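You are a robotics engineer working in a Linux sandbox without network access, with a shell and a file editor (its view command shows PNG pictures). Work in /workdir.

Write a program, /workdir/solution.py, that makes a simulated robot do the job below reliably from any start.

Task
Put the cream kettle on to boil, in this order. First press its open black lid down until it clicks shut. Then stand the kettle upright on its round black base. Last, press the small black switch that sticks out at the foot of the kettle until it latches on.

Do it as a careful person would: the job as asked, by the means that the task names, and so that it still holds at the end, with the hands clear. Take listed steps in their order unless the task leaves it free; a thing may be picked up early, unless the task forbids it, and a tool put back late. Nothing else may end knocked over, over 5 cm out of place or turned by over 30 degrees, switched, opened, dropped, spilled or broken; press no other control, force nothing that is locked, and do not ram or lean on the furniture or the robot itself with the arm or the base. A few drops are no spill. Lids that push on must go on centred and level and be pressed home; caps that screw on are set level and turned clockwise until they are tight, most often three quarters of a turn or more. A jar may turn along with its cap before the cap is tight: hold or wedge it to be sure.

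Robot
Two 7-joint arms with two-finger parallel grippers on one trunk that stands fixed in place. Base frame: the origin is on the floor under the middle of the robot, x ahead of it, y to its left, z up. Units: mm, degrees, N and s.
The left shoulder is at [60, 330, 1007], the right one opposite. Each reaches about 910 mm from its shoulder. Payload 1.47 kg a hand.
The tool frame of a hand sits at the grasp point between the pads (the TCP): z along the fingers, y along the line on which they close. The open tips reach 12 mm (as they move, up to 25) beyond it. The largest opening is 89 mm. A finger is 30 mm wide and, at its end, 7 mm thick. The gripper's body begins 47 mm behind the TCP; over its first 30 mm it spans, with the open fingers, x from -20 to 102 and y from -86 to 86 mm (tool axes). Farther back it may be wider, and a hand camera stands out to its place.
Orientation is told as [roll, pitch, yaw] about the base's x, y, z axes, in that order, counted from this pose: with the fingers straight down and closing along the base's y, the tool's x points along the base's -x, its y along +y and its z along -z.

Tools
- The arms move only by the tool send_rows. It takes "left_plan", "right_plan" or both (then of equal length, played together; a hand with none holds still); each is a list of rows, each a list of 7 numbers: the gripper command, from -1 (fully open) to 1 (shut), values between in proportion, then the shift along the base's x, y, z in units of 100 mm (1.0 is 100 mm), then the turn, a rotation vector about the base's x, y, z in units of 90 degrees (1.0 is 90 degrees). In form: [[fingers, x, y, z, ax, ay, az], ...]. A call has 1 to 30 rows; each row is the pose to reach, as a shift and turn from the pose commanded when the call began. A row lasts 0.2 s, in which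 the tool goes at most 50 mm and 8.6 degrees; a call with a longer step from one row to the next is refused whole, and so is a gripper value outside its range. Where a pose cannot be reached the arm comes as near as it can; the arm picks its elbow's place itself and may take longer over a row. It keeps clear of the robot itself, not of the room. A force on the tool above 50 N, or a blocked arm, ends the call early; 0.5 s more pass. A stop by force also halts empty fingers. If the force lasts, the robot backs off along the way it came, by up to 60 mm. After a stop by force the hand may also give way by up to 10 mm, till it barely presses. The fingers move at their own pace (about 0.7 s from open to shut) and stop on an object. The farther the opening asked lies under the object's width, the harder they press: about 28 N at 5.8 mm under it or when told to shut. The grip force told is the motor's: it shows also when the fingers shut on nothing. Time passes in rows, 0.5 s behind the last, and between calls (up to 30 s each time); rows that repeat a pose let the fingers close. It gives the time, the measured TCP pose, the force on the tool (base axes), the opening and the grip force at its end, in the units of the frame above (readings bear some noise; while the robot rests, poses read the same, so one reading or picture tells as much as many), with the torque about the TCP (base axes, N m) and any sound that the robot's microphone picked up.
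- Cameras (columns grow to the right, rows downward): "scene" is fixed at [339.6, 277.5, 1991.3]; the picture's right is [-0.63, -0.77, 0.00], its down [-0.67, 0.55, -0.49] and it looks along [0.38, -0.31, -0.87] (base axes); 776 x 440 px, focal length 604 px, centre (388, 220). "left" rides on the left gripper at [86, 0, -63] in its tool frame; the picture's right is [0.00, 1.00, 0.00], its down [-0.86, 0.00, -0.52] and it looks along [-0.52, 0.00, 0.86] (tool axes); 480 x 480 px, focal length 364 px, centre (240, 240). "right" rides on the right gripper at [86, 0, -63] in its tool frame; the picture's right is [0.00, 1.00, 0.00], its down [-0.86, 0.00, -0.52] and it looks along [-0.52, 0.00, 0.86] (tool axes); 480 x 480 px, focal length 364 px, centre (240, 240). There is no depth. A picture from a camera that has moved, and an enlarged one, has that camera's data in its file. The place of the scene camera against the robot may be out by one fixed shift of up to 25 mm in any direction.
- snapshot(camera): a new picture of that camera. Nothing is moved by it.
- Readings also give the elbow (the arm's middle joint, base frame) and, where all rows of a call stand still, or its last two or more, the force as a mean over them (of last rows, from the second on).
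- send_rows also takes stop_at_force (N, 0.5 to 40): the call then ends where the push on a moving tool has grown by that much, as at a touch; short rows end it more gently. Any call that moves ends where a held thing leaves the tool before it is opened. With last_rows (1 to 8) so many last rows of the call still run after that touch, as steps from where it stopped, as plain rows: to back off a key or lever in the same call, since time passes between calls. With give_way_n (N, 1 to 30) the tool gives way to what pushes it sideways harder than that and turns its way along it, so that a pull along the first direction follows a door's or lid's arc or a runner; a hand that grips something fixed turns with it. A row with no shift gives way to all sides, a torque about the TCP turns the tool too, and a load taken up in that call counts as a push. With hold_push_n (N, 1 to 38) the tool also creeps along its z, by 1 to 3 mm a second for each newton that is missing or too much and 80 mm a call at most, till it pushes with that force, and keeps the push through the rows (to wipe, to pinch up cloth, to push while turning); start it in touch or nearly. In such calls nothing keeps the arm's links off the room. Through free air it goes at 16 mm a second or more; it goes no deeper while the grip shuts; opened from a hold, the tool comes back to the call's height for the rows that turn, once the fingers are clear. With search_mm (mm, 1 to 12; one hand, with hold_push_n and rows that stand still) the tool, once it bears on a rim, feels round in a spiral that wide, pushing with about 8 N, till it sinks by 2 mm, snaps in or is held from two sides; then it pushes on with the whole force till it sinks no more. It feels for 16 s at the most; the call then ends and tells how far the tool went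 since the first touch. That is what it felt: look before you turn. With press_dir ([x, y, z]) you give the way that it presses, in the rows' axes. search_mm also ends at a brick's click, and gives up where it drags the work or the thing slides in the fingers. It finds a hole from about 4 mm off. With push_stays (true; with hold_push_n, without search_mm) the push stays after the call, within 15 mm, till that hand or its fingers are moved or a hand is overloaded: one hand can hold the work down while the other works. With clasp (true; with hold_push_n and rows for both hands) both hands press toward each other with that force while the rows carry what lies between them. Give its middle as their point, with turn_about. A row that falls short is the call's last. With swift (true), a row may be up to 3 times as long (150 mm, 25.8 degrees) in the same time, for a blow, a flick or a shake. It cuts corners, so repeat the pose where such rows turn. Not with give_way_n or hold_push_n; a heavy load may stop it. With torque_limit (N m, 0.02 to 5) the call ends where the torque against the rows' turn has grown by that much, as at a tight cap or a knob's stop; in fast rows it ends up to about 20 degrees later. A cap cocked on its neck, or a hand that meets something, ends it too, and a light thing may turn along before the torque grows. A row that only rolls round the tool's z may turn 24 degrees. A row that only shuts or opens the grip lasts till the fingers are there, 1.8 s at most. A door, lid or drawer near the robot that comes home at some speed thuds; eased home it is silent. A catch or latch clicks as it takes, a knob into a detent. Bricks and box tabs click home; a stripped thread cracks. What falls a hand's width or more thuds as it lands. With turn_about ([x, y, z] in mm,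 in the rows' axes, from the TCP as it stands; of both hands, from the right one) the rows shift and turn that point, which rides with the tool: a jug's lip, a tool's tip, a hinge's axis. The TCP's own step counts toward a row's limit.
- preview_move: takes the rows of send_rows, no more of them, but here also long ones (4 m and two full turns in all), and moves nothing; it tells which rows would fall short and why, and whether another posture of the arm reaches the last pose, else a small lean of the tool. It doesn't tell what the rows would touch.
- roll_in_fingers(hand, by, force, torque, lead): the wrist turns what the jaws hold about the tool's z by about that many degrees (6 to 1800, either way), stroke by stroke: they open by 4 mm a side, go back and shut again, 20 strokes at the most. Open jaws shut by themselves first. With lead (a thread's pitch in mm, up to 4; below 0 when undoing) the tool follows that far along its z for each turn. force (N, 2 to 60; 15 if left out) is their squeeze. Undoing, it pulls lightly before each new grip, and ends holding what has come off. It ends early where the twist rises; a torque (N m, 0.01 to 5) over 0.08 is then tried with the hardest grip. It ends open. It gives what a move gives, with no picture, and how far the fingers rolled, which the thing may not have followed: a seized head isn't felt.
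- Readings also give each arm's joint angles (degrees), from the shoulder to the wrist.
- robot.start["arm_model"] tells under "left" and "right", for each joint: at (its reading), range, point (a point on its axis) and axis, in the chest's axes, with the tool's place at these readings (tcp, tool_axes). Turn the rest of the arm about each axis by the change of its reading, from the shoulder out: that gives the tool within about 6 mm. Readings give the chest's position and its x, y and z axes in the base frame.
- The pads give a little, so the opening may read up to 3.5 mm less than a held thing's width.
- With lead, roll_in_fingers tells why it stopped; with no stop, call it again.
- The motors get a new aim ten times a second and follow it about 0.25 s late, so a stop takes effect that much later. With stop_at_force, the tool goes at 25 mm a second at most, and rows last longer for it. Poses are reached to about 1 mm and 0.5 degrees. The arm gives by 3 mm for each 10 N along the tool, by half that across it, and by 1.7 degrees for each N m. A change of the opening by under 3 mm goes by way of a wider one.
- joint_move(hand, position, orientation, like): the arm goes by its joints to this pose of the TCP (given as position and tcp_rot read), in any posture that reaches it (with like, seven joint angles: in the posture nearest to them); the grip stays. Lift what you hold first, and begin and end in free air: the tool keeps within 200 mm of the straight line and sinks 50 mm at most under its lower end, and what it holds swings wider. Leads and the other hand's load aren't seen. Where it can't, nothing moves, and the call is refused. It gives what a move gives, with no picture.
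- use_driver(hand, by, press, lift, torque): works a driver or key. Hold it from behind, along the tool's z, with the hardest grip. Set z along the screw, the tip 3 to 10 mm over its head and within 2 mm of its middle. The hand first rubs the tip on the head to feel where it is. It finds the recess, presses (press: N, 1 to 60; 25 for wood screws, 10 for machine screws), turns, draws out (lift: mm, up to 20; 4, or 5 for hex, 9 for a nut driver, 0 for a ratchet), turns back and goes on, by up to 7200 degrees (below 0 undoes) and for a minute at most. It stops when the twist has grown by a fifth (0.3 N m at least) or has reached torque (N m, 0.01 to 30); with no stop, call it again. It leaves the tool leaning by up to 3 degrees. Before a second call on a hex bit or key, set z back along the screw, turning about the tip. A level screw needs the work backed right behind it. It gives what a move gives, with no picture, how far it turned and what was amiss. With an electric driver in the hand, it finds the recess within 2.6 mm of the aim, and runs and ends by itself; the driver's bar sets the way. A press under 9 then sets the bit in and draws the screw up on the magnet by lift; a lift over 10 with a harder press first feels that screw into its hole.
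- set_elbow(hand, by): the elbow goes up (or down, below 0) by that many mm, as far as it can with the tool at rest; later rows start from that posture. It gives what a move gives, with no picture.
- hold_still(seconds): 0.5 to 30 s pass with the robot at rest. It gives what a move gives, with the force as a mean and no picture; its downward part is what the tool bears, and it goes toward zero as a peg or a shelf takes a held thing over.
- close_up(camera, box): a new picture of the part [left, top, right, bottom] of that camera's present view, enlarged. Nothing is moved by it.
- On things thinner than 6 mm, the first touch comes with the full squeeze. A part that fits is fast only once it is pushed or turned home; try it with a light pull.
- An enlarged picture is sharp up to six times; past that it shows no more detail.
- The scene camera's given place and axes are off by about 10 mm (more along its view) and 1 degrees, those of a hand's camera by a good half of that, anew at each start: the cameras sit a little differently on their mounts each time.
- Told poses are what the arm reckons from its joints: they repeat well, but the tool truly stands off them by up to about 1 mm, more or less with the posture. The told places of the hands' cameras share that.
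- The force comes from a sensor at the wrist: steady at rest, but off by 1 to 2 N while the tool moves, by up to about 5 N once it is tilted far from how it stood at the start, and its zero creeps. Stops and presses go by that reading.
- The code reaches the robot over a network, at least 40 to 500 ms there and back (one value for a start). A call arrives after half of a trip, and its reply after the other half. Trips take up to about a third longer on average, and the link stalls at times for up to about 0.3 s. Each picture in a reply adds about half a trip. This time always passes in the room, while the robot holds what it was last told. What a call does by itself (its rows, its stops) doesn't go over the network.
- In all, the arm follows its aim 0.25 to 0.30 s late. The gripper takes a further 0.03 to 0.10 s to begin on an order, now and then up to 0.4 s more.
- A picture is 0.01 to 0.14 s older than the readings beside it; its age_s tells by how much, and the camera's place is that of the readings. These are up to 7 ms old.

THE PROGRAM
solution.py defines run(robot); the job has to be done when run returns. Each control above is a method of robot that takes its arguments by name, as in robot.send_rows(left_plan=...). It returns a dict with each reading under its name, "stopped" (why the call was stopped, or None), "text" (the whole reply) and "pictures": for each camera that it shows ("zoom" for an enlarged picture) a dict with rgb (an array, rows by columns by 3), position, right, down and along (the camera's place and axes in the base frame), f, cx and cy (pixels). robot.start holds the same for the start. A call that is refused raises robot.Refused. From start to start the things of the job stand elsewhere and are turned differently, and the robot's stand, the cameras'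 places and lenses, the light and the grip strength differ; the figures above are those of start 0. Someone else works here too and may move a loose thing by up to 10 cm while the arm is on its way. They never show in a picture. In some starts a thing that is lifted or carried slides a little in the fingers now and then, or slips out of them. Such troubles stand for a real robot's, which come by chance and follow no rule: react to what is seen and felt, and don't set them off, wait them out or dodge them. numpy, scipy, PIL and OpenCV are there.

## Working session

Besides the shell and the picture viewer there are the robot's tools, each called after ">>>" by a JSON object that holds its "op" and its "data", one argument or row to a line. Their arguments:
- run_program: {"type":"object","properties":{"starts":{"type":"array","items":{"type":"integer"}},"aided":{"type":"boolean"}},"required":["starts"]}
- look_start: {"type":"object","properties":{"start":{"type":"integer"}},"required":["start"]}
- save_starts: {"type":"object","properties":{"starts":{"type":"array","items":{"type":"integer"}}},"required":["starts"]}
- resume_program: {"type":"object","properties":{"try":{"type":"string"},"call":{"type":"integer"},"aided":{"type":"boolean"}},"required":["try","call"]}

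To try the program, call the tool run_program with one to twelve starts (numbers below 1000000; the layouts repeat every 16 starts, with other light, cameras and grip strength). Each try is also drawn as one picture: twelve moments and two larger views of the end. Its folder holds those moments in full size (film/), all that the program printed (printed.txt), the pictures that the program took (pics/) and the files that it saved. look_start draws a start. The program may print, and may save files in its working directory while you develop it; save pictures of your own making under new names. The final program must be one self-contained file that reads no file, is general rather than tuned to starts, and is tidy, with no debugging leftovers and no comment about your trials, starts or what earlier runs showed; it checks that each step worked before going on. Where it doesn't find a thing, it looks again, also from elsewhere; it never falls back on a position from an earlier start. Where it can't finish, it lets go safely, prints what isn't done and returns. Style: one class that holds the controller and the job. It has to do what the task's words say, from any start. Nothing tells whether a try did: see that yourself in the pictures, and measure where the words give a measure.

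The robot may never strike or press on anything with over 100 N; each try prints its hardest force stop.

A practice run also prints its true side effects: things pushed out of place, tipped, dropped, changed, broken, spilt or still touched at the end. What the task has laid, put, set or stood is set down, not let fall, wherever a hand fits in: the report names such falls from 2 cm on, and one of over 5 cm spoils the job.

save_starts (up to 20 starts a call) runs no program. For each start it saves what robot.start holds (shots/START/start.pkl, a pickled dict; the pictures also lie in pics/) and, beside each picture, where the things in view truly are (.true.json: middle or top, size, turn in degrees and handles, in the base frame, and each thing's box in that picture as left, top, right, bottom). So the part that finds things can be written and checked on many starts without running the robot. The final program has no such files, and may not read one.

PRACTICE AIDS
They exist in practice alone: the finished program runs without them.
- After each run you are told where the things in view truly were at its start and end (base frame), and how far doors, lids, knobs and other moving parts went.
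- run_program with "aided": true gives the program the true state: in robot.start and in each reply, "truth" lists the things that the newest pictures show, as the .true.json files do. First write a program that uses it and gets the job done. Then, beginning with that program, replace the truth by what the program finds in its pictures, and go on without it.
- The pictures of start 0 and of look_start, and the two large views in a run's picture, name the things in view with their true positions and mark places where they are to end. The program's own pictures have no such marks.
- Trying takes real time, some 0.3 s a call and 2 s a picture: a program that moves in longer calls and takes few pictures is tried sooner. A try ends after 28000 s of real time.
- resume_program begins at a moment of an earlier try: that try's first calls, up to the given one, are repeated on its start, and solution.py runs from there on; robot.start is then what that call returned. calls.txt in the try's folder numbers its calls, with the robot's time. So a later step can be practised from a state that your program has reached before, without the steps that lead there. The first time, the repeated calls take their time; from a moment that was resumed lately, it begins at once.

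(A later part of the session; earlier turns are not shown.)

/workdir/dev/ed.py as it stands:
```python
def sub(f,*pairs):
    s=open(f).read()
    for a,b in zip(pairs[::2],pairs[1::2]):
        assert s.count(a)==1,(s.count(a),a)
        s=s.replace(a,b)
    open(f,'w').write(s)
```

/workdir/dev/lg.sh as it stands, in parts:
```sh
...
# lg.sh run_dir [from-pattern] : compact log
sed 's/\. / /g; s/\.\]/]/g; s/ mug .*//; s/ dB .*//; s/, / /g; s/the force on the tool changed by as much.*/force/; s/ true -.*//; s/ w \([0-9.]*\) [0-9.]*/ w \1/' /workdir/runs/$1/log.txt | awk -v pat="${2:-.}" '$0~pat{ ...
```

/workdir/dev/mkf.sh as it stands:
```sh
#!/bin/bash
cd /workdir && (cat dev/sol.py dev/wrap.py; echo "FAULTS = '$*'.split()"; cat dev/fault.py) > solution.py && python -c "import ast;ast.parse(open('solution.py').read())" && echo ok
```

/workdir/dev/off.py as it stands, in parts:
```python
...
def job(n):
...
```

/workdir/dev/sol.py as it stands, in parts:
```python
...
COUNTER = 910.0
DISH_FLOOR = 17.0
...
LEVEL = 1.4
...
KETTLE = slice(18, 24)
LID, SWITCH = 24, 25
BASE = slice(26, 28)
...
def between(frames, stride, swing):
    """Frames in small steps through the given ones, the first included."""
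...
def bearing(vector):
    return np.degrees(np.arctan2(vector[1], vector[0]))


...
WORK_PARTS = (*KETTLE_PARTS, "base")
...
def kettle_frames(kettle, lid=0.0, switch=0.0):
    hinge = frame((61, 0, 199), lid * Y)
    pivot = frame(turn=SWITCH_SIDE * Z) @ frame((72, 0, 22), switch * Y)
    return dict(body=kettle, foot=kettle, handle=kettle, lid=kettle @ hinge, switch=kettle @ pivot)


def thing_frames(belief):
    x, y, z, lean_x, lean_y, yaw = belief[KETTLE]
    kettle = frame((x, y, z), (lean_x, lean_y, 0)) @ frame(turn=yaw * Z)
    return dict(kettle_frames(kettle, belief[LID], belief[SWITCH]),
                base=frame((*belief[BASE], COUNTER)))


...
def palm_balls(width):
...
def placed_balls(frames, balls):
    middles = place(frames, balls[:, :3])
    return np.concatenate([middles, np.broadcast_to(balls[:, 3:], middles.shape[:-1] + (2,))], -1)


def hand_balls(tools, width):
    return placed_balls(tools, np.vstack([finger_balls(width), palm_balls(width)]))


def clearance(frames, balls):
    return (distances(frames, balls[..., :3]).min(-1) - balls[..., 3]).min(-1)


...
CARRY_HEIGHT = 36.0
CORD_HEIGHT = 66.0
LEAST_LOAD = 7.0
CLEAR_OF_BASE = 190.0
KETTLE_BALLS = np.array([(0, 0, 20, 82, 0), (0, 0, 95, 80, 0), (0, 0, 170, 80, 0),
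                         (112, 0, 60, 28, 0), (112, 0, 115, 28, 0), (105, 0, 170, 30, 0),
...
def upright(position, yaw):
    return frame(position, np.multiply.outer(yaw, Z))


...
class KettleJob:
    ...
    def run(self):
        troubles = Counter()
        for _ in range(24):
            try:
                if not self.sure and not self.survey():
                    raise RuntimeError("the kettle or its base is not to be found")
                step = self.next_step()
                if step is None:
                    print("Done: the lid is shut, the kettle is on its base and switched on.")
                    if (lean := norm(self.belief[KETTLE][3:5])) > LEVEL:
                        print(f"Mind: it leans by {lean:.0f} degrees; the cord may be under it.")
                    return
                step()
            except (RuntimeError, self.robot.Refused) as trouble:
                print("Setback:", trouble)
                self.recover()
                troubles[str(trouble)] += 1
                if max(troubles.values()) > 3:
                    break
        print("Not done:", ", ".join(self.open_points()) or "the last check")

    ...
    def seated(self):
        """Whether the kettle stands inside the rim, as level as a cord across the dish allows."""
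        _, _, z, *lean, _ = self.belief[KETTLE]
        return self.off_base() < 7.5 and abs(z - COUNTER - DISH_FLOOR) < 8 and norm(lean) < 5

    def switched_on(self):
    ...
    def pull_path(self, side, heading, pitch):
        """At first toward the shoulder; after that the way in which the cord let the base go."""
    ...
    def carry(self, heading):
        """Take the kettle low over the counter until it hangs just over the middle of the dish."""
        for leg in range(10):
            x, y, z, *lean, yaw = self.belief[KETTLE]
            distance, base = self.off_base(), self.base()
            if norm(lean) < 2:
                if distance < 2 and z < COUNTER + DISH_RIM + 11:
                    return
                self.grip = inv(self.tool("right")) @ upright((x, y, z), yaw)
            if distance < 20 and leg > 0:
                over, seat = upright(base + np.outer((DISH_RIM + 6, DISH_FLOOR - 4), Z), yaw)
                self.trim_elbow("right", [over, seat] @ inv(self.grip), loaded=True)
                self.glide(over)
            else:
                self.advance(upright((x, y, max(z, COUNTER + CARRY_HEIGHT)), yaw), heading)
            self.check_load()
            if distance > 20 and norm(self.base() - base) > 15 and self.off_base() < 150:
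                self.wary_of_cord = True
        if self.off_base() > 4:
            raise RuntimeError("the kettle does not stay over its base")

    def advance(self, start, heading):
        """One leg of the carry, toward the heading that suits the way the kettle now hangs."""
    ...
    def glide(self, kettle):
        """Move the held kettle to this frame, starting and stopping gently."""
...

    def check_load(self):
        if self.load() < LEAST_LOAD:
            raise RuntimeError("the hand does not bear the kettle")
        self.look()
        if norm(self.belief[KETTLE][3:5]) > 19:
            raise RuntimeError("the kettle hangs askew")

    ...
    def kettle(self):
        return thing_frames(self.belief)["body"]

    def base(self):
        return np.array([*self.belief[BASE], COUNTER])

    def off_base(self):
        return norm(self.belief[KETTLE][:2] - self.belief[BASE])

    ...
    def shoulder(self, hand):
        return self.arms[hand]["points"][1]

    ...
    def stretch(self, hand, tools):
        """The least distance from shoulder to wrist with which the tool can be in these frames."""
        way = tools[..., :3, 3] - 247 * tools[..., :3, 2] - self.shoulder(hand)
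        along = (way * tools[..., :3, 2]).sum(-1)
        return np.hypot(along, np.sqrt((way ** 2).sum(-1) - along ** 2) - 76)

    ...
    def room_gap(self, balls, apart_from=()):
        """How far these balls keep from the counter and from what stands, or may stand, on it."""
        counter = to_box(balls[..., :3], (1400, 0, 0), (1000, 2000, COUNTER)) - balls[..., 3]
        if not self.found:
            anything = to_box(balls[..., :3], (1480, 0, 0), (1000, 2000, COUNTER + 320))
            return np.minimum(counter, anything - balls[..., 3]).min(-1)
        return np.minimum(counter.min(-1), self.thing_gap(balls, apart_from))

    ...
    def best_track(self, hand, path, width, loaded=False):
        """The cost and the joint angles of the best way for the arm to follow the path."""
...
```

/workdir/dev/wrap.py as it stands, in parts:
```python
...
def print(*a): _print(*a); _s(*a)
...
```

```bash
cd /workdir/dev && grep -v "set_width\|trim_elbow" ../runs/048_start201607/log.txt | sed 's/\. / /g; s/\.\]/]/g; s/, / /g; s/the force on the tool changed by as much.*/force/; s/ ag .* dB/ dB/; s/ mug .*//; s/ w \([0-9.]*\) [0-9.]*/ w \1/' | awk '/FAULT lose/{p=1} p' | cut -c1-150 | head -75
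```

```text
FAULT lose
LOOK 12 K [793.7 50.9 930.1 -7.7 13.9 -116.5] [-0 2.1] off 250.1 dB [-0.3 0.7]
99 glide r t 223.3 [755 -57 1086] F [-0.3 1.2 -15.5] w 88.5 gap 135 agil 90 tq 4.4
100 glide r t 228.2 [852 -184 1089] F [-1.1 1.5 -14.8] w 87.9 gap 112 agil 66 tq 6.2
Setback: FAULT abort
101 glide r t 232.8 [756 -58 1089] F [-0.3 1.2 -15.7] w 87.9 gap 136 agil 96 tq 4.1
102 put_down r t 239.7 [755 -60 1024] F [-1.4 0.6 -0.2] w 89.1 gap 75 agil 108 tq 1.1
103 put_down r t 242.2 [756 -59 998] F [-3.4 -0.4 0.6] w 88.8 gap 55 agil 108 tq 0.8
LOOK 13 K [834.4 20.9 909.9 -0 0 -140.2] [-0.1 2.7] off 234.3 dB [-1.3 1]
108 put_down r t 250.2 [756 -58 995] F [-0.5 1.7 -1.5] w 68.4 ['stopped in row 1 (right hand): the held thing left the tool; the commanded ']
110 withdraw r t 257.1 [668 -48 1011] F [0.1 1.1 -1.6] w 80.4
LOOK 14 K [834.3 21.3 909.9 0 0 -140.2] [-0.3 1.3] off 235.3 dB [-0.5 0.7]
PLAN none
Setback: no hand can get at the base
LOOK 15 K [834.4 21.3 909.8 0 0 -140.2] [-0.4 1.2] off 235.3 dB [-0.4 0.7]
PLAN none
Setback: no hand can get at the base
LOOK 16 K [834.5 21.4 909.8 0 0 -140.2] [-0.5 1.2] off 235.4 dB [-0.3 0.7]
PLAN none
Setback: no hand can get at the base
LOOK 17 K [834.5 21.4 909.8 0 0 -140.2] [-0.5 1.1] off 235.4 dB [-0.2 0.7]
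PLAN none
PLAN bring_to_base right [835 21 910 0 0 -100] [99 19 -75 114 5 13 18] [-0 31 18 85 40 30 -67] gap 77 agil 56 tq 5.3
LOOK 18 K [834.3 21.5 910.1 0 0 -140.3] [-0.2 0.9] off 235.6 dB [-0.4 0.7]
133 shove r t 313.7 [708 -28 1024] F [0.9 1.2 -1.0] w 0.0
LOOK 19 K [834 21.6 910 -0 0 -140.2] [-0.2 1.5] off 235.1 dB [-0.9 1.3]
137 shove r t 321.9 [785 -100 1024] F [-0.4 1.1 -0.7] w 0.0
138 shove r t 323.3 [769 -98 1024] F [0.8 0.4 -1.3] w 0.0
139 withdraw r t 328.0 [725 -150 1082] F [0.5 0.1 -1.4] w 0.0
LOOK 20 K [845.5 -0.8 910 0 0 -110.2] [-0 0.8] off 211.5 dB [-0.6 1.1]
PLAN none
PLAN none
PLAN bring_to_base right [-68 23 -24] [69 28 -47 112 49 -17 23] [37 80 -81 46 45 28 77] gap 38 agil 36 tq 0.0
LOOK 21 K [845.8 -1.1 909.9 0 -0 -110.2] [0.1 1.3] off 211.6 dB [-0.2 0.7]
151 pick_up r t 350.2 [763 -119 1035] F [-0.1 1.2 -1.6] w 88.8
LOOK 22 K [846 -1 910 -0 0 -110.3] [-0 1.2] off 211.4 dB [-0.1 1]
156 pick_up r t 358.3 [814 -117 1015] F [0.1 1.3 -1.5] w 80.1
LOOK 23 K [846.1 -1.5 909.8 -0 0 -110.3] [0 1.6] off 211.1 dB [-0.1 1]
160 pick_up r t 362.3 [814 -118 1014] F [0.4 1.1 -1.4] w 80.1
162 pick_up r t 365.4 [814 -118 1026] F [0.1 1.3 -1.5] w 68.1
164 pick_up r t 371.5 [814 -117 1062] F [0.3 1.2 -15.6] w 58.5 gap 71 agil 53 tq 7.6
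LOOK 24 K [824.1 2.2 943.5 0.3 3.3 -103.7] [-0.2 2.2] off 229.9 dB [0 1.2]
Setback: the kettle has no clear way to its base
168 put_down r t 379.1 [814 -116 1029] F [-0.1 2.2 -7.9] w 57.9 gap 47 agil 44 tq 6.9 ['stopped in row 20 (right hand): force
169 put_down r t 380.2 [814 -116 1029] F [-1.1 1.4 -4.4] w 57.9 gap 47 agil 44 tq 7.0
170 put_down r t 381.3 [814 -117 1027] F [-1.9 -0.2 1.9] w 57.3 gap 47 agil 44 tq 7.0
LOOK 25 K [827.9 1.2 909.9 -0 0 -102.5] [-0.3 1.6] off 226.0 dB [-0.3 1.3]
175 put_down r t 389.3 [810 -119 1008] F [0.2 1.4 -1.6] w 68.4
177 withdraw r t 395.6 [728 -122 1042] F [0.6 1.3 -1.5] w 80.4
LOOK 26 K [828 1.6 909.9 -0 -0 -102.7] [-0.3 0.6] off 226.4 dB [-0.2 1.3]
PLAN none
PLAN none
PLAN bring_to_base right [-68 18 -24] [-52 42 82 112 -135 36 145] [-10 68 60 48 -126 55 126] gap 17 agil 48 tq 0.1
jm 184 r off 11 elbow 0 from [-1 -9 -15 104 49 -30 42] want [-21 -1 16 105 13 -16 62] got [-11 -1 6 106 14 -17 60] []
LOOK 27 K [827.7 1.7 910.1 0 0 -102.6] [-0.2 1] off 226.8 dB [-0 1.1]
195 pick_up r t 431.3 [760 -127 1033] F [0.0 1.6 -1.8] w 88.8
LOOK 28 K [827.9 1.3 910 -0 -0 -102.7] [-0.4 1] off 226.3 dB [-0.3 1.1]
200 pick_up r t 438.9 [812 -118 1016] F [0.4 0.9 -1.3] w 80.1
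LOOK 29 K [827.9 1.1 909.9 -0 0 -102.7] [-0.4 1.3] off 226.0 dB [-0.3 1.1]
204 pick_up r t 442.8 [812 -118 1018] F [0.2 1.2 -1.9] w 80.1
206 pick_up r t 445.9 [811 -118 1029] F [0.0 1.7 -2.7] w 68.1
208 pick_up r t 451.8 [811 -118 1065] F [0.5 0.9 -15.6] w 59.1 gap 58 agil 83 tq 5.7
LOOK 30 K [804.6 4.2 944.7 0.4 4.9 -96] [-0.1 2.1] off 245.8 dB [-0.5 1.3]
212 glide r t 457.4 [801 -117 1068] F [0.0 0.9 -15.7] w 59.1 gap 53 agil 90 tq 5.4
213 glide r t 460.8 [757 -261 1068] F [0.1 1.5 -15.5] w 59.1 gap 77 agil 101 tq 8.9
LOOK 31 K [770.6 -140.6 945.1 0.3 3.2 -104.3] [-0.7 1.8] off 229.7 dB [0.2 0.8]
Setback: the kettle has no clear way to its base
217 glide r t 465.9 [757 -264 1068] F [-0.2 1.3 -15.6] w 59.1 gap 70 agil 116 tq 9.4
218 glide r t 470.1 [801 -118 1069] F [-0.1 1.2 -15.7] w 59.1 gap 55 agil 103 tq 5.9
219 put_down r t 475.0 [800 -117 1032] F [-0.5 0.5 -8.4] w 59.1 gap 24 agil 109 tq 5.1 ['stopped in row 20 (right hand): force
220 put_down r t 476.0 [800 -118 1032] F [-1.5 0.1 -3.3] w 59.1 gap 24 agil 108 tq 5.1
LOOK 32 K [796.3 4.2 910 -0 0 -93.1] [-0.9 0.8] off 252.8 dB [-0.2 1.2]
225 put_down r t 483.6 [799 -119 1012] F [-0.1 1.1 -2.0] w 67.5
227 withdraw r t 489.8 [711 -126 1028] F [0.0 1.2 -2.1] w 79.5
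LOOK 33 K [796.6 4.6 909.8 0 0 -93.1] [-0.9 0.6] off 252.8 dB [-0 1.4]
```

View /workdir/runs/048_start201607/film.png

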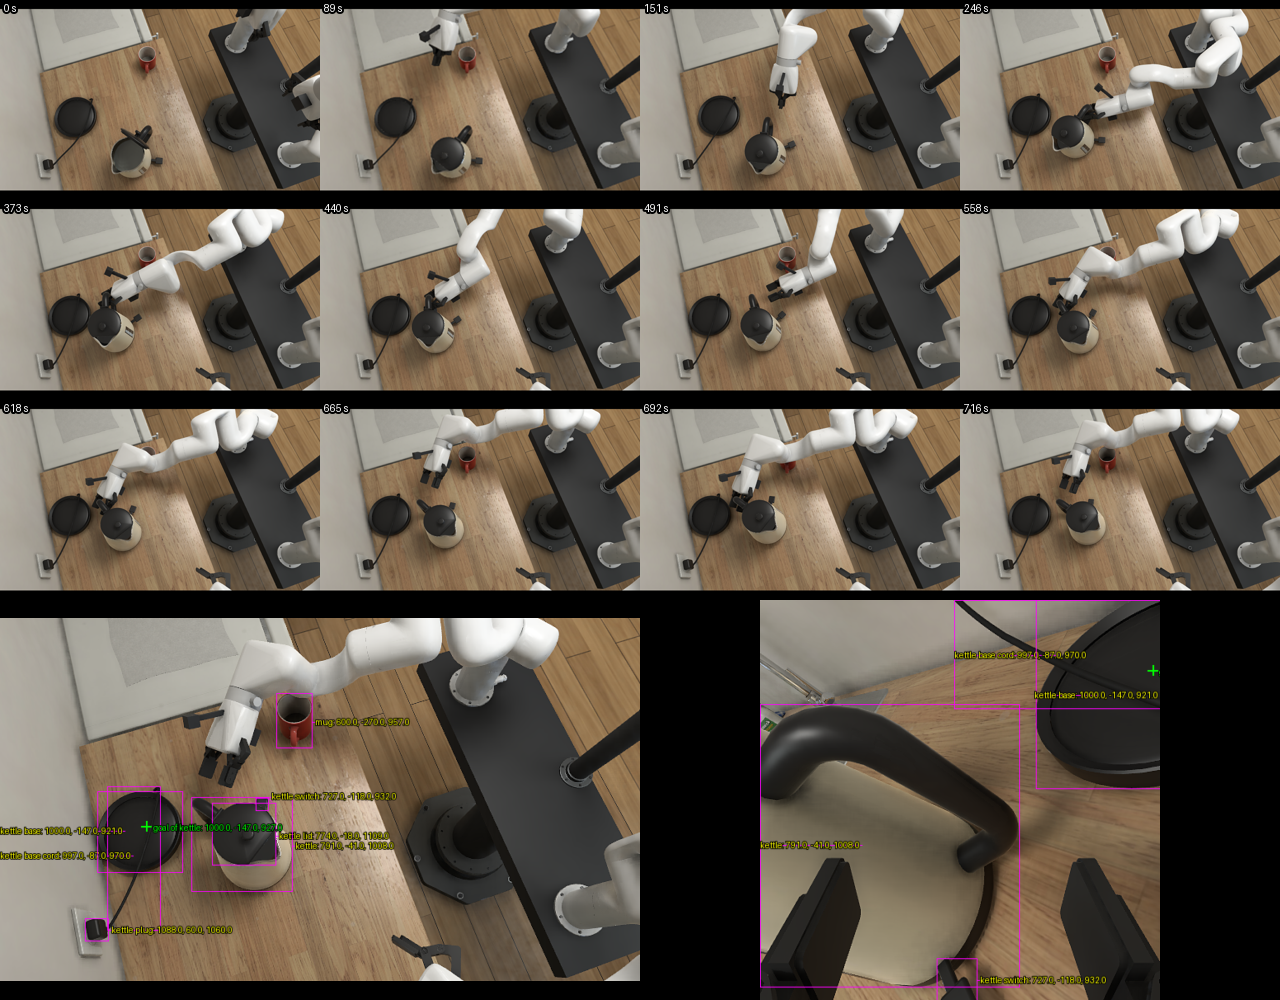

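```bash
cd /workdir/dev && cat > t.py <<'E'
import re,glob
from off import *
L=[]
for f in glob.glob('../runs/04[2456]*/log.txt'):
    for l in open(f):
        if l.startswith('LOOK'):
            k=np.array(re.findall(r'\[([^\]]*)\]',l)[0].split(),float)
            if k[2]>929.5 or (k[2]>912 and float(l.split('off ')[1].split()[0])>20): L.append(round(norm(k[3:5]),1))
print(len(L),sorted(L)[-15:])
j=job(7); j.belief[KETTLE]=[834,21,910,0,0,-140]; j.belief[BASE]=1000,-147; j.belief[LID]=0; j.pulls=[np.zeros(3)]
line=bearing(j.base()-j.shoulder('right'))
for pitch in (12,16,20,24,28):
  s=''
  for off in range(-38,33,10):
    p=j.pull_path(line+180+5,line+off,pitch)
    c,t=j.best_track('right',p,0)
    s+=f" | {j.stretch('right',p).max():.0f} {j.room_gap(hand_balls(between(p,45,12),0),WORK_PARTS).min():.0f} {clearance(dict(base=thing_frames(j.belief)['base']),placed_balls(p[1],palm_balls(0))):.0f} {c:.0f}"
  print(pitch,s)
E
python t.py
```

```text
177 [np.float64(3.6), np.float64(3.6), np.float64(3.6), np.float64(3.7), np.float64(3.7), np.float64(3.7), np.float64(3.8), np.float64(3.8), np.float64(3.8), np.float64(3.9), np.float64(4.2), np.float64(5.0), np.float64(5.5), np.float64(6.0), np.float64(6.4)]
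12  | 636 -8 16 inf | 617 -8 20 inf | 608 -8 23 inf | 609 -17 26 inf | 611 -39 29 inf | 607 -35 28 inf | 611 -8 25 inf | 625 -8 22 inf
16  | 640 1 17 inf | 620 1 21 inf | 610 1 24 inf | 608 -9 27 inf | 609 -21 29 inf | 608 -25 28 inf | 613 -0 26 inf | 628 1 23 inf
20  | 644 10 19 inf | 624 10 22 inf | 612 10 25 inf | 609 6 27 inf | 609 -2 29 inf | 610 -6 28 inf | 617 10 26 inf | 633 10 24 inf
24  | 650 16 21 inf | 630 16 23 408 | 617 16 25 inf | 612 16 28 inf | 611 16 30 inf | 614 13 29 inf | 622 16 27 inf | 638 16 25 inf
28  | 656 16 22 inf | 636 16 24 441 | 624 16 26 inf | 618 16 28 inf | 616 16 30 inf | 620 16 29 inf | 629 16 28 inf | 645 16 26 inf
```

```bash
cd /workdir/dev && cat > t.py <<'E'
from off import *
j=job(7); j.belief[KETTLE]=[834,21,910,0,0,-140]; j.belief[BASE]=1000,-147; j.belief[LID]=0; j.pulls=[np.zeros(3)]; j.mug=upright((597,-287,910),70)
line=bearing(j.base()-j.shoulder('right'))
for pitch in (24,28,32,36,40):
  s=''
  for off in range(-33,33,8):
    p=j.pull_path(line+180+5,line+off,pitch)
    c,t=j.best_track('right',p,0)
    s+=f" | {j.stretch('right',p).max():.0f} {clearance(kettle_frames(j.kettle()), hand_balls(p, 0)).min():.0f} {c:.0f}"
  print(pitch,s)
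E
python t.py
```

```text
24  | 639 -25 376 | 625 5 inf | 617 31 inf | 612 54 inf | 611 63 inf | 612 71 inf | 616 81 inf | 624 91 inf | 636 102 inf
28  | 645 -23 inf | 632 6 449 | 623 33 inf | 618 55 inf | 616 63 inf | 617 71 inf | 622 80 inf | 630 90 inf | 643 101 inf
32  | 653 -20 inf | 640 7 437 | 631 35 inf | 625 57 inf | 623 64 inf | 625 71 inf | 630 80 inf | 638 89 inf | 651 99 inf
36  | 662 -13 inf | 649 10 inf | 640 36 476 | 634 58 inf | 632 64 inf | 634 71 inf | 639 79 inf | 647 88 inf | 660 97 inf
40  | 672 -3 inf | 659 17 inf | 650 40 inf | 645 59 inf | 643 65 inf | 644 71 inf | 649 78 inf | 658 86 inf | 670 96 inf
```

```bash
cd /workdir/dev && python - <<'E'
from ed import sub
sub('sol.py',
'''                    if (lean := norm(self.belief[KETTLE][3:5])) > LEVEL:
                        print(f"Mind: it leans by {lean:.0f} degrees; the cord may be under it.")
''','''                    if self.lean() > LEVEL:
                        print(f"It leans by {self.lean():.0f} degrees; the cord may be under it.")
''',
'''        _, _, z, *lean, _ = self.belief[KETTLE]
        return self.off_base() < 7.5 and abs(z - COUNTER - DISH_FLOOR) < 8 and norm(lean) < 5
''','''        height = self.kettle()[2, 3] - COUNTER - DISH_FLOOR
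        return self.off_base() < 7.5 and abs(height) < 8 and self.lean() < 5
''',
'''            x, y, z, *lean, yaw = self.belief[KETTLE]
            distance, base = self.off_base(), self.base()
            if norm(lean) < 2:
''','''            x, y, z, _, _, yaw = self.belief[KETTLE]
            distance, base = self.off_base(), self.base()
            level = upright((x, y, max(z, COUNTER + CARRY_HEIGHT)), yaw)
            if self.lean() > FIRM_LEAN:  # a kettle that is still gripped follows the hand upright
                self.glide(level)
                self.check_load(FIRM_LEAN)
                continue
            if self.lean() < 2:
''',
'''                self.advance(upright((x, y, max(z, COUNTER + CARRY_HEIGHT)), yaw), heading)
''','''                self.advance(level, heading)
''',
'''    def check_load(self):
''','''    def check_load(self, most_lean=19):
''',
'''        if norm(self.belief[KETTLE][3:5]) > 19:
''','''        if self.lean() > most_lean:
''',
'''LEAST_LOAD = 7.0
''','''LEAST_LOAD = 7.0
FIRM_LEAN = 8.0
''',
'''    def off_base(self):
''','''    def lean(self):
        return norm(self.belief[KETTLE][3:5])

    def off_base(self):
''')
E
awk 'length>100{print FILENAME": "FNR": "length}' sol.py; cp sol.py old/sol_v10.py; ./mkf.sh slip
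```

```text
ok
```

>>> {"op": "run_program", "data": {
  "starts": [201607,203213,200002],
  "aided": true
}}

```text
start 201607: the program ran to its end; ended at 334 s after 163 calls; force stops 0; side effects: none; picture: runs/049_start201607/film.png
truly, at the start (base frame, mm): kettle lid middle [747.0, 88.0, 1166.0], turned to 81.8 degrees (shut 0.0, open 82.0); kettle middle [765.0, 101.0, 1008.0], turned -144.0 degrees; kettle base top [978.0, -132.0, 927.0], turned 84.0 degrees; kettle switch middle [688.0, 165.0, 932.0], turned to 0.0 degrees (shut 0.0, open 14.0)
truly, at the end (base frame, mm): kettle lid middle [969.0, -140.0, 1129.0], turned to -0.0 degrees (shut 0.0, open 82.0); kettle middle [945.0, -154.0, 1028.0], turned -137.0 degrees; kettle switch middle [860.0, -95.0, 948.0], turned to 14.0 degrees (shut 0.0, open 14.0); kettle base cord middle [976.0, -60.0, 952.0]; kettle base middle [966.0, -129.0, 921.0], turned 82.0 degrees; mug middle [600.0, -270.0, 957.0], turned 70.0 degrees; kettle plug middle [1088.0, 60.0, 1060.0], turned -90.0 degrees
truly, parts that move: kettle lid turns from 0 (shut) to 82 (open) degrees: 81.8 at the start, -0 to 81.8 on the way, -0 at the end; kettle switch turns from 0 (shut) to 14 (open) degrees: 0 at the start, 0 to 14 on the way, 14 at the end; tap spout turns from 0 (shut) to 60 (open) degrees: 0 at the start, 0 to 0 on the way, 0 at the end
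FAULT lose
Done: the lid is shut, the kettle is on its base and switched on.
It leans by 3 degrees; the cord may be under it.

start 203213: the program ran to its end; ended at 386 s after 186 calls; force stops 0; side effects: none; picture: runs/049_start203213/film.png
truly, at the start (base frame, mm): kettle lid middle [618.0, 100.0, 1166.0], turned to 81.8 degrees (shut 0.0, open 82.0); kettle middle [622.0, 121.0, 1008.0], turned -102.0 degrees; kettle base top [978.0, -49.0, 927.0], turned 89.0 degrees; kettle switch middle [522.0, 118.0, 932.0], turned to 0.0 degrees (shut 0.0, open 14.0)
truly, at the end (base frame, mm): kettle lid middle [955.0, -31.0, 1129.0], turned to -0.0 degrees (shut 0.0, open 82.0); kettle middle [939.0, -50.0, 1027.0], turned -119.0 degrees; kettle switch middle [842.0, -19.0, 945.0], turned to 14.0 degrees (shut 0.0, open 14.0); kettle base cord middle [962.0, 29.0, 946.0]; kettle base middle [953.0, -17.0, 921.0], turned 74.0 degrees; mug middle [600.0, -220.0, 957.0], turned 70.0 degrees; top sink unit drawer middle [725.0, -29.0, 778.0], slid to 0.0 (shut 0.0, open 475.0); kettle plug middle [1088.0, 110.0, 1060.0], turned -90.0 degrees
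truly, parts that move: kettle lid turns from 0 (shut) to 82 (open) degrees: 81.8 at the start, -0 to 81.8 on the way, -0 at the end; kettle switch turns from 0 (shut) to 14 (open) degrees: 0 at the start, 0 to 14 on the way, 14 at the end; top sink unit drawer slides from 0 (shut) to 475 (open) mm: 0 at the start, 0 to 0 on the way, 0 at the end; second sink unit drawer slides from 0 (shut) to 475 (open) mm: 0 at the start, 0 to 0 on the way, 0 at the end
FAULT lose
Setback: the kettle has no clear way to its base
Done: the lid is shut, the kettle is on its base and switched on.
It leans by 3 degrees; the cord may be under it.

start 200002: the program ran to its end; ended at 205 s after 110 calls; force stops 0; side effects: none; picture: runs/049_start200002/film.png
truly, at the start (base frame, mm): kettle lid middle [687.0, -29.0, 1166.0], turned to 81.8 degrees (shut 0.0, open 82.0); kettle middle [702.0, -13.0, 1008.0], turned -135.0 degrees; kettle base top [967.0, -152.0, 927.0], turned -176.0 degrees; kettle switch middle [616.0, 38.0, 932.0], turned to 0.0 degrees (shut 0.0, open 14.0)
truly, at the end (base frame, mm): kettle lid middle [966.0, -156.0, 1125.0], turned to -0.0 degrees (shut 0.0, open 82.0); kettle middle [943.0, -173.0, 1024.0], turned -142.0 degrees; kettle switch middle [866.0, -112.0, 938.0], turned to 14.0 degrees (shut 0.0, open 14.0); kettle base middle [967.0, -152.0, 921.0], turned -176.0 degrees; mug middle [600.0, -270.0, 957.0], turned 70.0 degrees; kettle base cord middle [1069.0, -51.0, 939.0]; kettle plug middle [1088.0, 60.0, 1060.0], turned -90.0 degrees
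truly, parts that move: kettle lid turns from 0 (shut) to 82 (open) degrees: 81.8 at the start, -0 to 81.8 on the way, -0 at the end; kettle switch turns from 0 (shut) to 14 (open) degrees: 0 at the start, 0 to 14 on the way, 14 at the end
FAULT lose
Done: the lid is shut, the kettle is on its base and switched on.
```

```bash
cd /workdir/dev && cp sol.py ../solution.py
```

```text
(no output)
```

```bash
cd /workdir && cmp dev/sol.py solution.py && grep -n "#" solution.py | cut -c1-130; grep -n "open(\|truth\|pickle\|^class \|print(" solution.py | cut -c1-130; python -c "print([n%16 for n in (300004,301606,303210,304814,306407,308013,309611,311215,312805,314408,316002,317600)])"; ls runs | grep -c "start3[01][0-9][0-9][0-9][0-9]$"
```

```text
23:# The kettle's frame lies in the middle of its foot, with x toward the handle.
36:# The belief is one vector: errors of the camera mounts, the kettle, its two joints, the base.
109:# Signed distances to the solids, each in its own frame.
222:# The hand as a set of balls, in rows of x, y, z, radius and whether the ball is black.
268:# Pictures.
329:    blur = 0.2  # blur eats into black things by this many pixels
464:# The grip: the fingers straddle the handle's bar slantwise, one inside the loop and one outside
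465:# and lower, so that the kettle's weight wedges the bar between them instead of turning it.
480:# Balls of the forearm: how far back from the wrist, how far along the wrist's axis, and radius.
580:    # The job.
687:        self.wary_of_cord = True  # a pull may draw the cord taut and lift it
761:        if self.wary_of_cord:  # it rises toward the wall, so the front is where it is lowest
798:            if self.lean() > FIRM_LEAN:  # a kettle that is still gripped follows the hand upright
950:            trailing = -0.1 * motion[1, 3]  # the handle's weight makes it lag behind in a slide
1062:    # Seeing.
1239:    # The arms' model and planning.
1370:        overloaded = reserve < (0 if self.grip is None else -2)  # a carry under way may use more
1453:    # Moving.
552:class KettleJob:
590:                    print("Done: the lid is shut, the kettle is on its base and switched on.")
592:                        print(f"It leans by {self.lean():.0f} degrees; the cord may be under it.")
596:                print("Setback:", trouble)
601:        print("Not done:", ", ".join(self.open_points()) or "the last check")
634:                print("Setback while recovering:", trouble)
985:            print("The switch faces an obstacle, so the kettle is turned on its base.")
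[4, 6, 10, 14, 7, 13, 11, 15, 5, 8, 2, 0]
0
```

>>> {"op": "run_program", "data": {
  "starts": [300004,301606,303210,304814,306407,308013,309611,311215,312805,314408,316002,317600]
}}

```text
start 300004: the program ran to its end; ended at 267 s after 149 calls; force stops 0; side effects: none; picture: runs/050_start300004/film.png
truly, at the start (base frame, mm): kettle lid middle [808.0, 227.0, 1166.0], turned to 81.8 degrees (shut 0.0, open 82.0); kettle middle [788.0, 236.0, 1008.0], turned -26.0 degrees; kettle base top [942.0, -200.0, 927.0], turned -22.0 degrees; kettle switch middle [767.0, 139.0, 932.0], turned to 0.0 degrees (shut 0.0, open 14.0)
truly, at the end (base frame, mm): kettle lid middle [945.0, -204.0, 1125.0], turned to -0.0 degrees (shut 0.0, open 82.0); kettle middle [929.0, -227.0, 1024.0], turned -122.0 degrees; kettle switch middle [836.0, -195.0, 939.0], turned to 14.0 degrees (shut 0.0, open 14.0); mug middle [600.0, -320.0, 957.0], turned 70.0 degrees; kettle base middle [942.0, -200.0, 921.0], turned -22.0 degrees; top sink unit drawer middle [725.0, -129.0, 778.0], slid to 0.0 (shut 0.0, open 475.0); kettle base cord middle [987.0, -8.0, 935.0]; kettle plug middle [1088.0, 10.0, 1060.0], turned -90.0 degrees
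truly, parts that move: kettle lid turns from 0 (shut) to 82 (open) degrees: 81.8 at the start, -0 to 81.8 on the way, -0 at the end; kettle switch turns from 0 (shut) to 14 (open) degrees: 0 at the start, 0 to 14 on the way, 14 at the end; tap spout turns from 0 (shut) to 60 (open) degrees: 0 at the start, 0 to 0 on the way, 0 at the end; tap lever turns from 0 (shut) to 40 (open) degrees: 0 at the start, 0 to 0 on the way, 0 at the end; top sink unit drawer slides from 0 (shut) to 475 (open) mm: 0 at the start, 0 to 0 on the way, 0 at the end; second sink unit drawer slides from 0 (shut) to 475 (open) mm: 0 at the start, 0 to 0 on the way, 0 at the end
Done: the lid is shut, the kettle is on its base and switched on.

start 301606: the program ran to its end; ended at 233 s after 124 calls; force stops 0; side effects: none; picture: runs/050_start301606/film.png
truly, at the start (base frame, mm): kettle lid middle [687.0, 214.0, 1166.0], turned to 81.8 degrees (shut 0.0, open 82.0); kettle middle [708.0, 222.0, 1008.0], turned -160.0 degrees; kettle base top [886.0, -50.0, 927.0], turned 12.0 degrees; kettle switch middle [652.0, 304.0, 932.0], turned to 0.0 degrees (shut 0.0, open 14.0)
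truly, at the end (base frame, mm): kettle lid middle [886.0, -53.0, 1125.0], turned to -0.0 degrees (shut 0.0, open 82.0); kettle middle [873.0, -78.0, 1024.0], turned -117.0 degrees; kettle switch middle [777.0, -55.0, 939.0], turned to 14.0 degrees (shut 0.0, open 14.0); kettle base middle [886.0, -50.0, 921.0], turned 12.0 degrees; mug middle [600.0, -270.0, 957.0], turned 70.0 degrees; kettle base cord middle [931.0, 54.0, 958.0]; kettle plug middle [1088.0, 60.0, 1060.0], turned -90.0 degrees
truly, parts that move: kettle lid turns from 0 (shut) to 82 (open) degrees: 81.8 at the start, -0 to 81.8 on the way, -0 at the end; kettle switch turns from 0 (shut) to 14 (open) degrees: 0 at the start, 0 to 14 on the way, 14 at the end
Done: the lid is shut, the kettle is on its base and switched on.

start 303210: the program ran to its end; ended at 176 s after 95 calls; force stops 0; side effects: none; picture: runs/050_start303210/film.png
truly, at the start (base frame, mm): kettle lid middle [694.0, 116.0, 1166.0], turned to 81.8 degrees (shut 0.0, open 82.0); kettle middle [705.0, 135.0, 1008.0], turned -121.0 degrees; kettle base top [911.0, -204.0, 927.0], turned -1.0 degrees; kettle switch middle [610.0, 164.0, 932.0], turned to 0.0 degrees (shut 0.0, open 14.0)
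truly, at the end (base frame, mm): kettle lid middle [912.0, -210.0, 1125.0], turned to -0.0 degrees (shut 0.0, open 82.0); kettle middle [897.0, -233.0, 1024.0], turned -121.0 degrees; kettle switch middle [803.0, -204.0, 939.0], turned to 14.0 degrees (shut 0.0, open 14.0); mug middle [600.0, -270.0, 957.0], turned 70.0 degrees; kettle base middle [911.0, -204.0, 921.0], turned -1.0 degrees; kettle base cord middle [953.0, -17.0, 951.0]; kettle plug middle [1088.0, 60.0, 1060.0], turned -90.0 degrees
truly, parts that move: kettle lid turns from 0 (shut) to 82 (open) degrees: 81.8 at the start, -0 to 81.8 on the way, -0 at the end; kettle switch turns from 0 (shut) to 14 (open) degrees: 0 at the start, 0 to 14 on the way, 14 at the end
Done: the lid is shut, the kettle is on its base and switched on.

start 304814: the program ran to its end; ended at 213 s after 112 calls; force stops 0; side effects: none; picture: runs/050_start304814/film.png
truly, at the start (base frame, mm): kettle lid middle [696.0, 203.0, 1166.0], turned to 81.8 degrees (shut 0.0, open 82.0); kettle middle [677.0, 213.0, 1008.0], turned -28.0 degrees; kettle base top [903.0, -108.0, 927.0], turned -67.0 degrees; kettle switch middle [652.0, 117.0, 932.0], turned to 0.0 degrees (shut 0.0, open 14.0)
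truly, at the end (base frame, mm): kettle lid middle [907.0, -113.0, 1125.0], turned to -0.0 degrees (shut 0.0, open 82.0); kettle middle [893.0, -138.0, 1024.0], turned -119.0 degrees; kettle switch middle [798.0, -111.0, 938.0], turned to 14.0 degrees (shut 0.0, open 14.0); mug middle [600.0, -270.0, 957.0], turned 70.0 degrees; kettle base middle [903.0, -108.0, 921.0], turned -67.0 degrees; top sink unit drawer middle [725.0, -79.0, 778.0], slid to 0.0 (shut 0.0, open 475.0); kettle base cord middle [1023.0, 73.0, 935.0]; kettle plug middle [1088.0, 60.0, 1060.0], turned -90.0 degrees
truly, parts that move: kettle lid turns from 0 (shut) to 82 (open) degrees: 81.8 at the start, -0 to 81.8 on the way, -0 at the end; kettle switch turns from 0 (shut) to 14 (open) degrees: 0 at the start, 0 to 14 on the way, 14 at the end; top sink unit drawer slides from 0 (shut) to 475 (open) mm: 0 at the start, 0 to 0 on the way, 0 at the end; tap spout turns from 0 (shut) to 60 (open) degrees: 0 at the start, 0 to 0 on the way, 0 at the end; second sink unit drawer slides from 0 (shut) to 475 (open) mm: 0 at the start, 0 to 0 on the way, 0 at the end
Done: the lid is shut, the kettle is on its base and switched on.

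start 306407: the program ran to its end; ended at 318 s after 146 calls; force stops 0; side effects: none; picture: runs/050_start306407/film.png
truly, at the start (base frame, mm): kettle lid middle [747.0, 88.0, 1166.0], turned to 81.8 degrees (shut 0.0, open 82.0); kettle middle [765.0, 101.0, 1008.0], turned -144.0 degrees; kettle base top [978.0, -132.0, 927.0], turned 84.0 degrees; kettle switch middle [688.0, 165.0, 932.0], turned to 0.0 degrees (shut 0.0, open 14.0)
truly, at the end (base frame, mm): kettle lid middle [969.0, -142.0, 1128.0], turned to -0.0 degrees (shut 0.0, open 82.0); kettle middle [946.0, -158.0, 1027.0], turned -133.0 degrees; kettle switch middle [857.0, -106.0, 947.0], turned to 14.0 degrees (shut 0.0, open 14.0); kettle base cord middle [974.0, -58.0, 952.0]; kettle base middle [965.0, -127.0, 921.0], turned 82.0 degrees; mug middle [600.0, -270.0, 957.0], turned 70.0 degrees; kettle plug middle [1088.0, 60.0, 1060.0], turned -90.0 degrees
truly, parts that move: kettle lid turns from 0 (shut) to 82 (open) degrees: 81.8 at the start, -0 to 81.8 on the way, -0 at the end; kettle switch turns from 0 (shut) to 14 (open) degrees: 0 at the start, 0 to 14 on the way, 14 at the end; tap spout turns from 0 (shut) to 60 (open) degrees: 0 at the start, 0 to 0 on the way, 0 at the end
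Done: the lid is shut, the kettle is on its base and switched on.
It leans by 3 degrees; the cord may be under it.

start 308013: the program ran to its end; ended at 279 s after 137 calls; force stops 0; side effects: none; picture: runs/050_start308013/film.png
truly, at the start (base frame, mm): kettle lid middle [618.0, 100.0, 1166.0], turned to 81.8 degrees (shut 0.0, open 82.0); kettle middle [622.0, 121.0, 1008.0], turned -102.0 degrees; kettle base top [978.0, -49.0, 927.0], turned 89.0 degrees; kettle switch middle [522.0, 118.0, 932.0], turned to 0.0 degrees (shut 0.0, open 14.0)
truly, at the end (base frame, mm): kettle lid middle [953.0, -32.0, 1129.0], turned to -0.0 degrees (shut 0.0, open 82.0); kettle middle [934.0, -49.0, 1027.0], turned -125.0 degrees; kettle switch middle [841.0, -8.0, 946.0], turned to 14.0 degrees (shut 0.0, open 14.0); kettle base cord middle [961.0, 30.0, 946.0]; kettle base middle [951.0, -15.0, 921.0], turned 74.0 degrees; mug middle [600.0, -220.0, 957.0], turned 70.0 degrees; top sink unit drawer middle [725.0, -29.0, 778.0], slid to 0.0 (shut 0.0, open 475.0); kettle plug middle [1088.0, 110.0, 1060.0], turned -90.0 degrees
truly, parts that move: kettle lid turns from 0 (shut) to 82 (open) degrees: 81.8 at the start, -0 to 81.8 on the way, -0 at the end; kettle switch turns from 0 (shut) to 14 (open) degrees: 0 at the start, 0 to 14 on the way, 14 at the end; top sink unit drawer slides from 0 (shut) to 475 (open) mm: 0 at the start, 0 to 0 on the way, 0 at the end; second sink unit drawer slides from 0 (shut) to 475 (open) mm: 0 at the start, 0 to 0 on the way, 0 at the end
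Done: the lid is shut, the kettle is on its base and switched on.
It leans by 3 degrees; the cord may be under it.

start 309611: the program ran to its end; ended at 271 s after 136 calls; force stops 0; side effects: none; picture: runs/050_start309611/film.png
truly, at the start (base frame, mm): kettle lid middle [717.0, 100.0, 1166.0], turned to 81.8 degrees (shut 0.0, open 82.0); kettle middle [737.0, 109.0, 1008.0], turned -158.0 degrees; kettle base top [967.0, -100.0, 927.0], turned 163.0 degrees; kettle switch middle [678.0, 189.0, 932.0], turned to 0.0 degrees (shut 0.0, open 14.0)
truly, at the end (base frame, mm): kettle lid middle [945.0, -104.0, 1125.0], turned to -0.0 degrees (shut 0.0, open 82.0); kettle middle [927.0, -126.0, 1024.0], turned -129.0 degrees; kettle switch middle [838.0, -84.0, 939.0], turned to 14.0 degrees (shut 0.0, open 14.0); kettle base middle [947.0, -99.0, 921.0], turned 167.0 degrees; mug middle [600.0, -220.0, 957.0], turned 70.0 degrees; kettle base cord middle [1051.0, -42.0, 949.0]; kettle plug middle [1088.0, 110.0, 1060.0], turned -90.0 degrees
truly, parts that move: kettle lid turns from 0 (shut) to 82 (open) degrees: 81.8 at the start, -0 to 81.8 on the way, -0 at the end; kettle switch turns from 0 (shut) to 14 (open) degrees: 0 at the start, 0 to 14 on the way, 14 at the end
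Done: the lid is shut, the kettle is on its base and switched on.

start 311215: the program ran to its end; ended at 314 s after 140 calls; force stops 0; side effects: none; picture: runs/050_start311215/film.png
truly, at the start (base frame, mm): kettle lid middle [585.0, 176.0, 1166.0], turned to 81.8 degrees (shut 0.0, open 82.0); kettle middle [607.0, 179.0, 1008.0], turned -174.0 degrees; kettle base top [967.0, -102.0, 927.0], turned -5.0 degrees; kettle switch middle [572.0, 273.0, 932.0], turned to 0.0 degrees (shut 0.0, open 14.0)
truly, at the end (base frame, mm): kettle lid middle [954.0, -112.0, 1125.0], turned to -0.0 degrees (shut 0.0, open 82.0); kettle middle [936.0, -134.0, 1024.0], turned -129.0 degrees; kettle switch middle [846.0, -92.0, 939.0], turned to 14.0 degrees (shut 0.0, open 14.0); kettle base middle [954.0, -105.0, 921.0], turned -5.0 degrees; mug middle [600.0, -220.0, 957.0], turned 70.0 degrees; kettle base cord middle [974.0, 77.0, 939.0]; top sink unit drawer middle [725.0, -29.0, 778.0], slid to 0.0 (shut 0.0, open 475.0); kettle plug middle [1088.0, 110.0, 1060.0], turned -90.0 degrees
truly, parts that move: kettle lid turns from 0 (shut) to 82 (open) degrees: 81.8 at the start, -0 to 81.8 on the way, -0 at the end; kettle switch turns from 0 (shut) to 14 (open) degrees: 0 at the start, 0 to 14 on the way, 14 at the end; top sink unit drawer slides from 0 (shut) to 475 (open) mm: 0 at the start, 0 to 0 on the way, 0 at the end; second sink unit drawer slides from 0 (shut) to 475 (open) mm: 0 at the start, 0 to 0 on the way, 0 at the end
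Done: the lid is shut, the kettle is on its base and switched on.

start 312805: the program ran to its end; ended at 232 s after 124 calls; force stops 0; side effects: none; picture: runs/050_start312805/film.png
truly, at the start (base frame, mm): kettle lid middle [608.0, -39.0, 1166.0], turned to 81.8 degrees (shut 0.0, open 82.0); kettle middle [630.0, -41.0, 1008.0], turned 172.0 degrees; kettle base top [967.0, -152.0, 927.0], turned -54.0 degrees; kettle switch middle [619.0, 58.0, 932.0], turned to 0.0 degrees (shut 0.0, open 14.0)
truly, at the end (base frame, mm): kettle lid middle [968.0, -158.0, 1125.0], turned to -0.0 degrees (shut 0.0, open 82.0); kettle middle [950.0, -179.0, 1024.0], turned -131.0 degrees; kettle switch middle [862.0, -134.0, 939.0], turned to 14.0 degrees (shut 0.0, open 14.0); kettle base middle [967.0, -152.0, 921.0], turned -54.0 degrees; mug middle [600.0, -270.0, 957.0], turned 70.0 degrees; kettle base cord middle [1027.0, 55.0, 935.0]; kettle plug middle [1088.0, 60.0, 1060.0], turned -90.0 degrees
truly, parts that move: kettle lid turns from 0 (shut) to 82 (open) degrees: 81.8 at the start, -0 to 81.8 on the way, -0 at the end; kettle switch turns from 0 (shut) to 14 (open) degrees: 0 at the start, 0 to 14 on the way, 14 at the end; top sink unit drawer slides from 0 (shut) to 475 (open) mm: 0 at the start, 0 to 0 on the way, 0 at the end; second sink unit drawer slides from 0 (shut) to 475 (open) mm: 0 at the start, 0 to 0 on the way, 0 at the end
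Done: the lid is shut, the kettle is on its base and switched on.

start 314408: the program ran to its end; ended at 203 s after 99 calls; force stops 0; side effects: none; picture: runs/050_start314408/film.png
truly, at the start (base frame, mm): kettle lid middle [661.0, 74.0, 1166.0], turned to 81.8 degrees (shut 0.0, open 82.0); kettle middle [649.0, 92.0, 1008.0], turned -59.0 degrees; kettle base top [908.0, -225.0, 927.0], turned -55.0 degrees; kettle switch middle [579.0, 22.0, 932.0], turned to 0.0 degrees (shut 0.0, open 14.0)
truly, at the end (base frame, mm): kettle lid middle [909.0, -231.0, 1125.0], turned to -0.0 degrees (shut 0.0, open 82.0); kettle middle [895.0, -255.0, 1024.0], turned -119.0 degrees; kettle switch middle [800.0, -229.0, 939.0], turned to 14.0 degrees (shut 0.0, open 14.0); mug middle [650.0, -270.0, 957.0], turned 70.0 degrees; kettle base middle [908.0, -225.0, 921.0], turned -55.0 degrees; top sink unit drawer middle [775.0, -79.0, 778.0], slid to 0.0 (shut 0.0, open 475.0); kettle base cord middle [1031.0, -4.0, 938.0]
truly, parts that move: kettle lid turns from 0 (shut) to 82 (open) degrees: 81.8 at the start, -0 to 81.8 on the way, -0 at the end; kettle switch turns from 0 (shut) to 14 (open) degrees: 0 at the start, 0 to 14 on the way, 14 at the end; top sink unit drawer slides from 0 (shut) to 475 (open) mm: 0 at the start, 0 to 0 on the way, 0 at the end; second sink unit drawer slides from 0 (shut) to 475 (open) mm: 0 at the start, 0 to 0 on the way, 0 at the end
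Done: the lid is shut, the kettle is on its base and switched on.

start 316002: the program ran to its end; ended at 173 s after 95 calls; force stops 0; side effects: none; picture: runs/050_start316002/film.png
truly, at the start (base frame, mm): kettle lid middle [687.0, -29.0, 1166.0], turned to 81.8 degrees (shut 0.0, open 82.0); kettle middle [702.0, -13.0, 1008.0], turned -135.0 degrees; kettle base top [967.0, -152.0, 927.0], turned -176.0 degrees; kettle switch middle [616.0, 38.0, 932.0], turned to 0.0 degrees (shut 0.0, open 14.0)
truly, at the end (base frame, mm): kettle lid middle [965.0, -157.0, 1125.0], turned to -0.0 degrees (shut 0.0, open 82.0); kettle middle [946.0, -179.0, 1024.0], turned -129.0 degrees; kettle switch middle [858.0, -136.0, 938.0], turned to 14.0 degrees (shut 0.0, open 14.0); kettle base middle [967.0, -152.0, 921.0], turned -176.0 degrees; top sink unit drawer middle [725.0, -79.0, 778.0], slid to 0.0 (shut 0.0, open 475.0); kettle base cord middle [1069.0, -51.0, 939.0]; kettle plug middle [1088.0, 60.0, 1060.0], turned -90.0 degrees
truly, parts that move: kettle lid turns from 0 (shut) to 82 (open) degrees: 81.8 at the start, -0 to 81.8 on the way, -0 at the end; kettle switch turns from 0 (shut) to 14 (open) degrees: 0 at the start, 0 to 14 on the way, 14 at the end; top sink unit drawer slides from 0 (shut) to 475 (open) mm: 0 at the start, 0 to 0 on the way, 0 at the end; second sink unit drawer slides from 0 (shut) to 475 (open) mm: 0 at the start, 0 to 0 on the way, 0 at the end
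Done: the lid is shut, the kettle is on its base and switched on.

start 317600: the program ran to its end; ended at 197 s after 94 calls; force stops 0; side effects: none; picture: runs/050_start317600/film.png
truly, at the start (base frame, mm): kettle lid middle [735.0, 122.0, 1166.0], turned to 81.8 degrees (shut 0.0, open 82.0); kettle middle [722.0, 139.0, 1008.0], turned -54.0 degrees; kettle base top [895.0, -200.0, 927.0], turned -124.0 degrees; kettle switch middle [658.0, 63.0, 932.0], turned to 0.0 degrees (shut 0.0, open 14.0)
truly, at the end (base frame, mm): kettle lid middle [897.0, -201.0, 1125.0], turned to -0.0 degrees (shut 0.0, open 82.0); kettle middle [898.0, -229.0, 1024.0], turned -86.0 degrees; kettle switch middle [805.0, -259.0, 939.0], turned to 14.0 degrees (shut 0.0, open 14.0); mug middle [600.0, -270.0, 957.0], turned 70.0 degrees; kettle base middle [895.0, -200.0, 921.0], turned -124.0 degrees; kettle plug middle [1088.0, 60.0, 1060.0], turned -90.0 degrees
truly, parts that move: kettle lid turns from 0 (shut) to 82 (open) degrees: 81.8 at the start, -0 to 81.8 on the way, -0 at the end; kettle switch turns from 0 (shut) to 14 (open) degrees: 0 at the start, 0 to 14 on the way, 14 at the end; tap spout turns from 0 (shut) to 60 (open) degrees: 0 at the start, 0 to 0 on the way, 0 at the end
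Done: the lid is shut, the kettle is on its base and switched on.
```

```bash
cd /workdir && python - <<'E'
import cv2,glob,numpy as np
ims=[]
for d in sorted(glob.glob('runs/050_*')):
    f=cv2.imread(d+'/film.png'); im=cv2.resize(f[600:,:1170],(585,200),interpolation=cv2.INTER_AREA)
    cv2.putText(im,d[-6:],(4,20),0,.6,(0,255,255),2); ims.append(im)
cv2.imwrite('dev/ends050.png',np.vstack([np.hstack(ims[i:i+2]) for i in range(0,12,2)]))
E
python -c "print([n%16 for n in (320001,321603,323209,324812)])"
```

```text
[1, 3, 9, 12]
```

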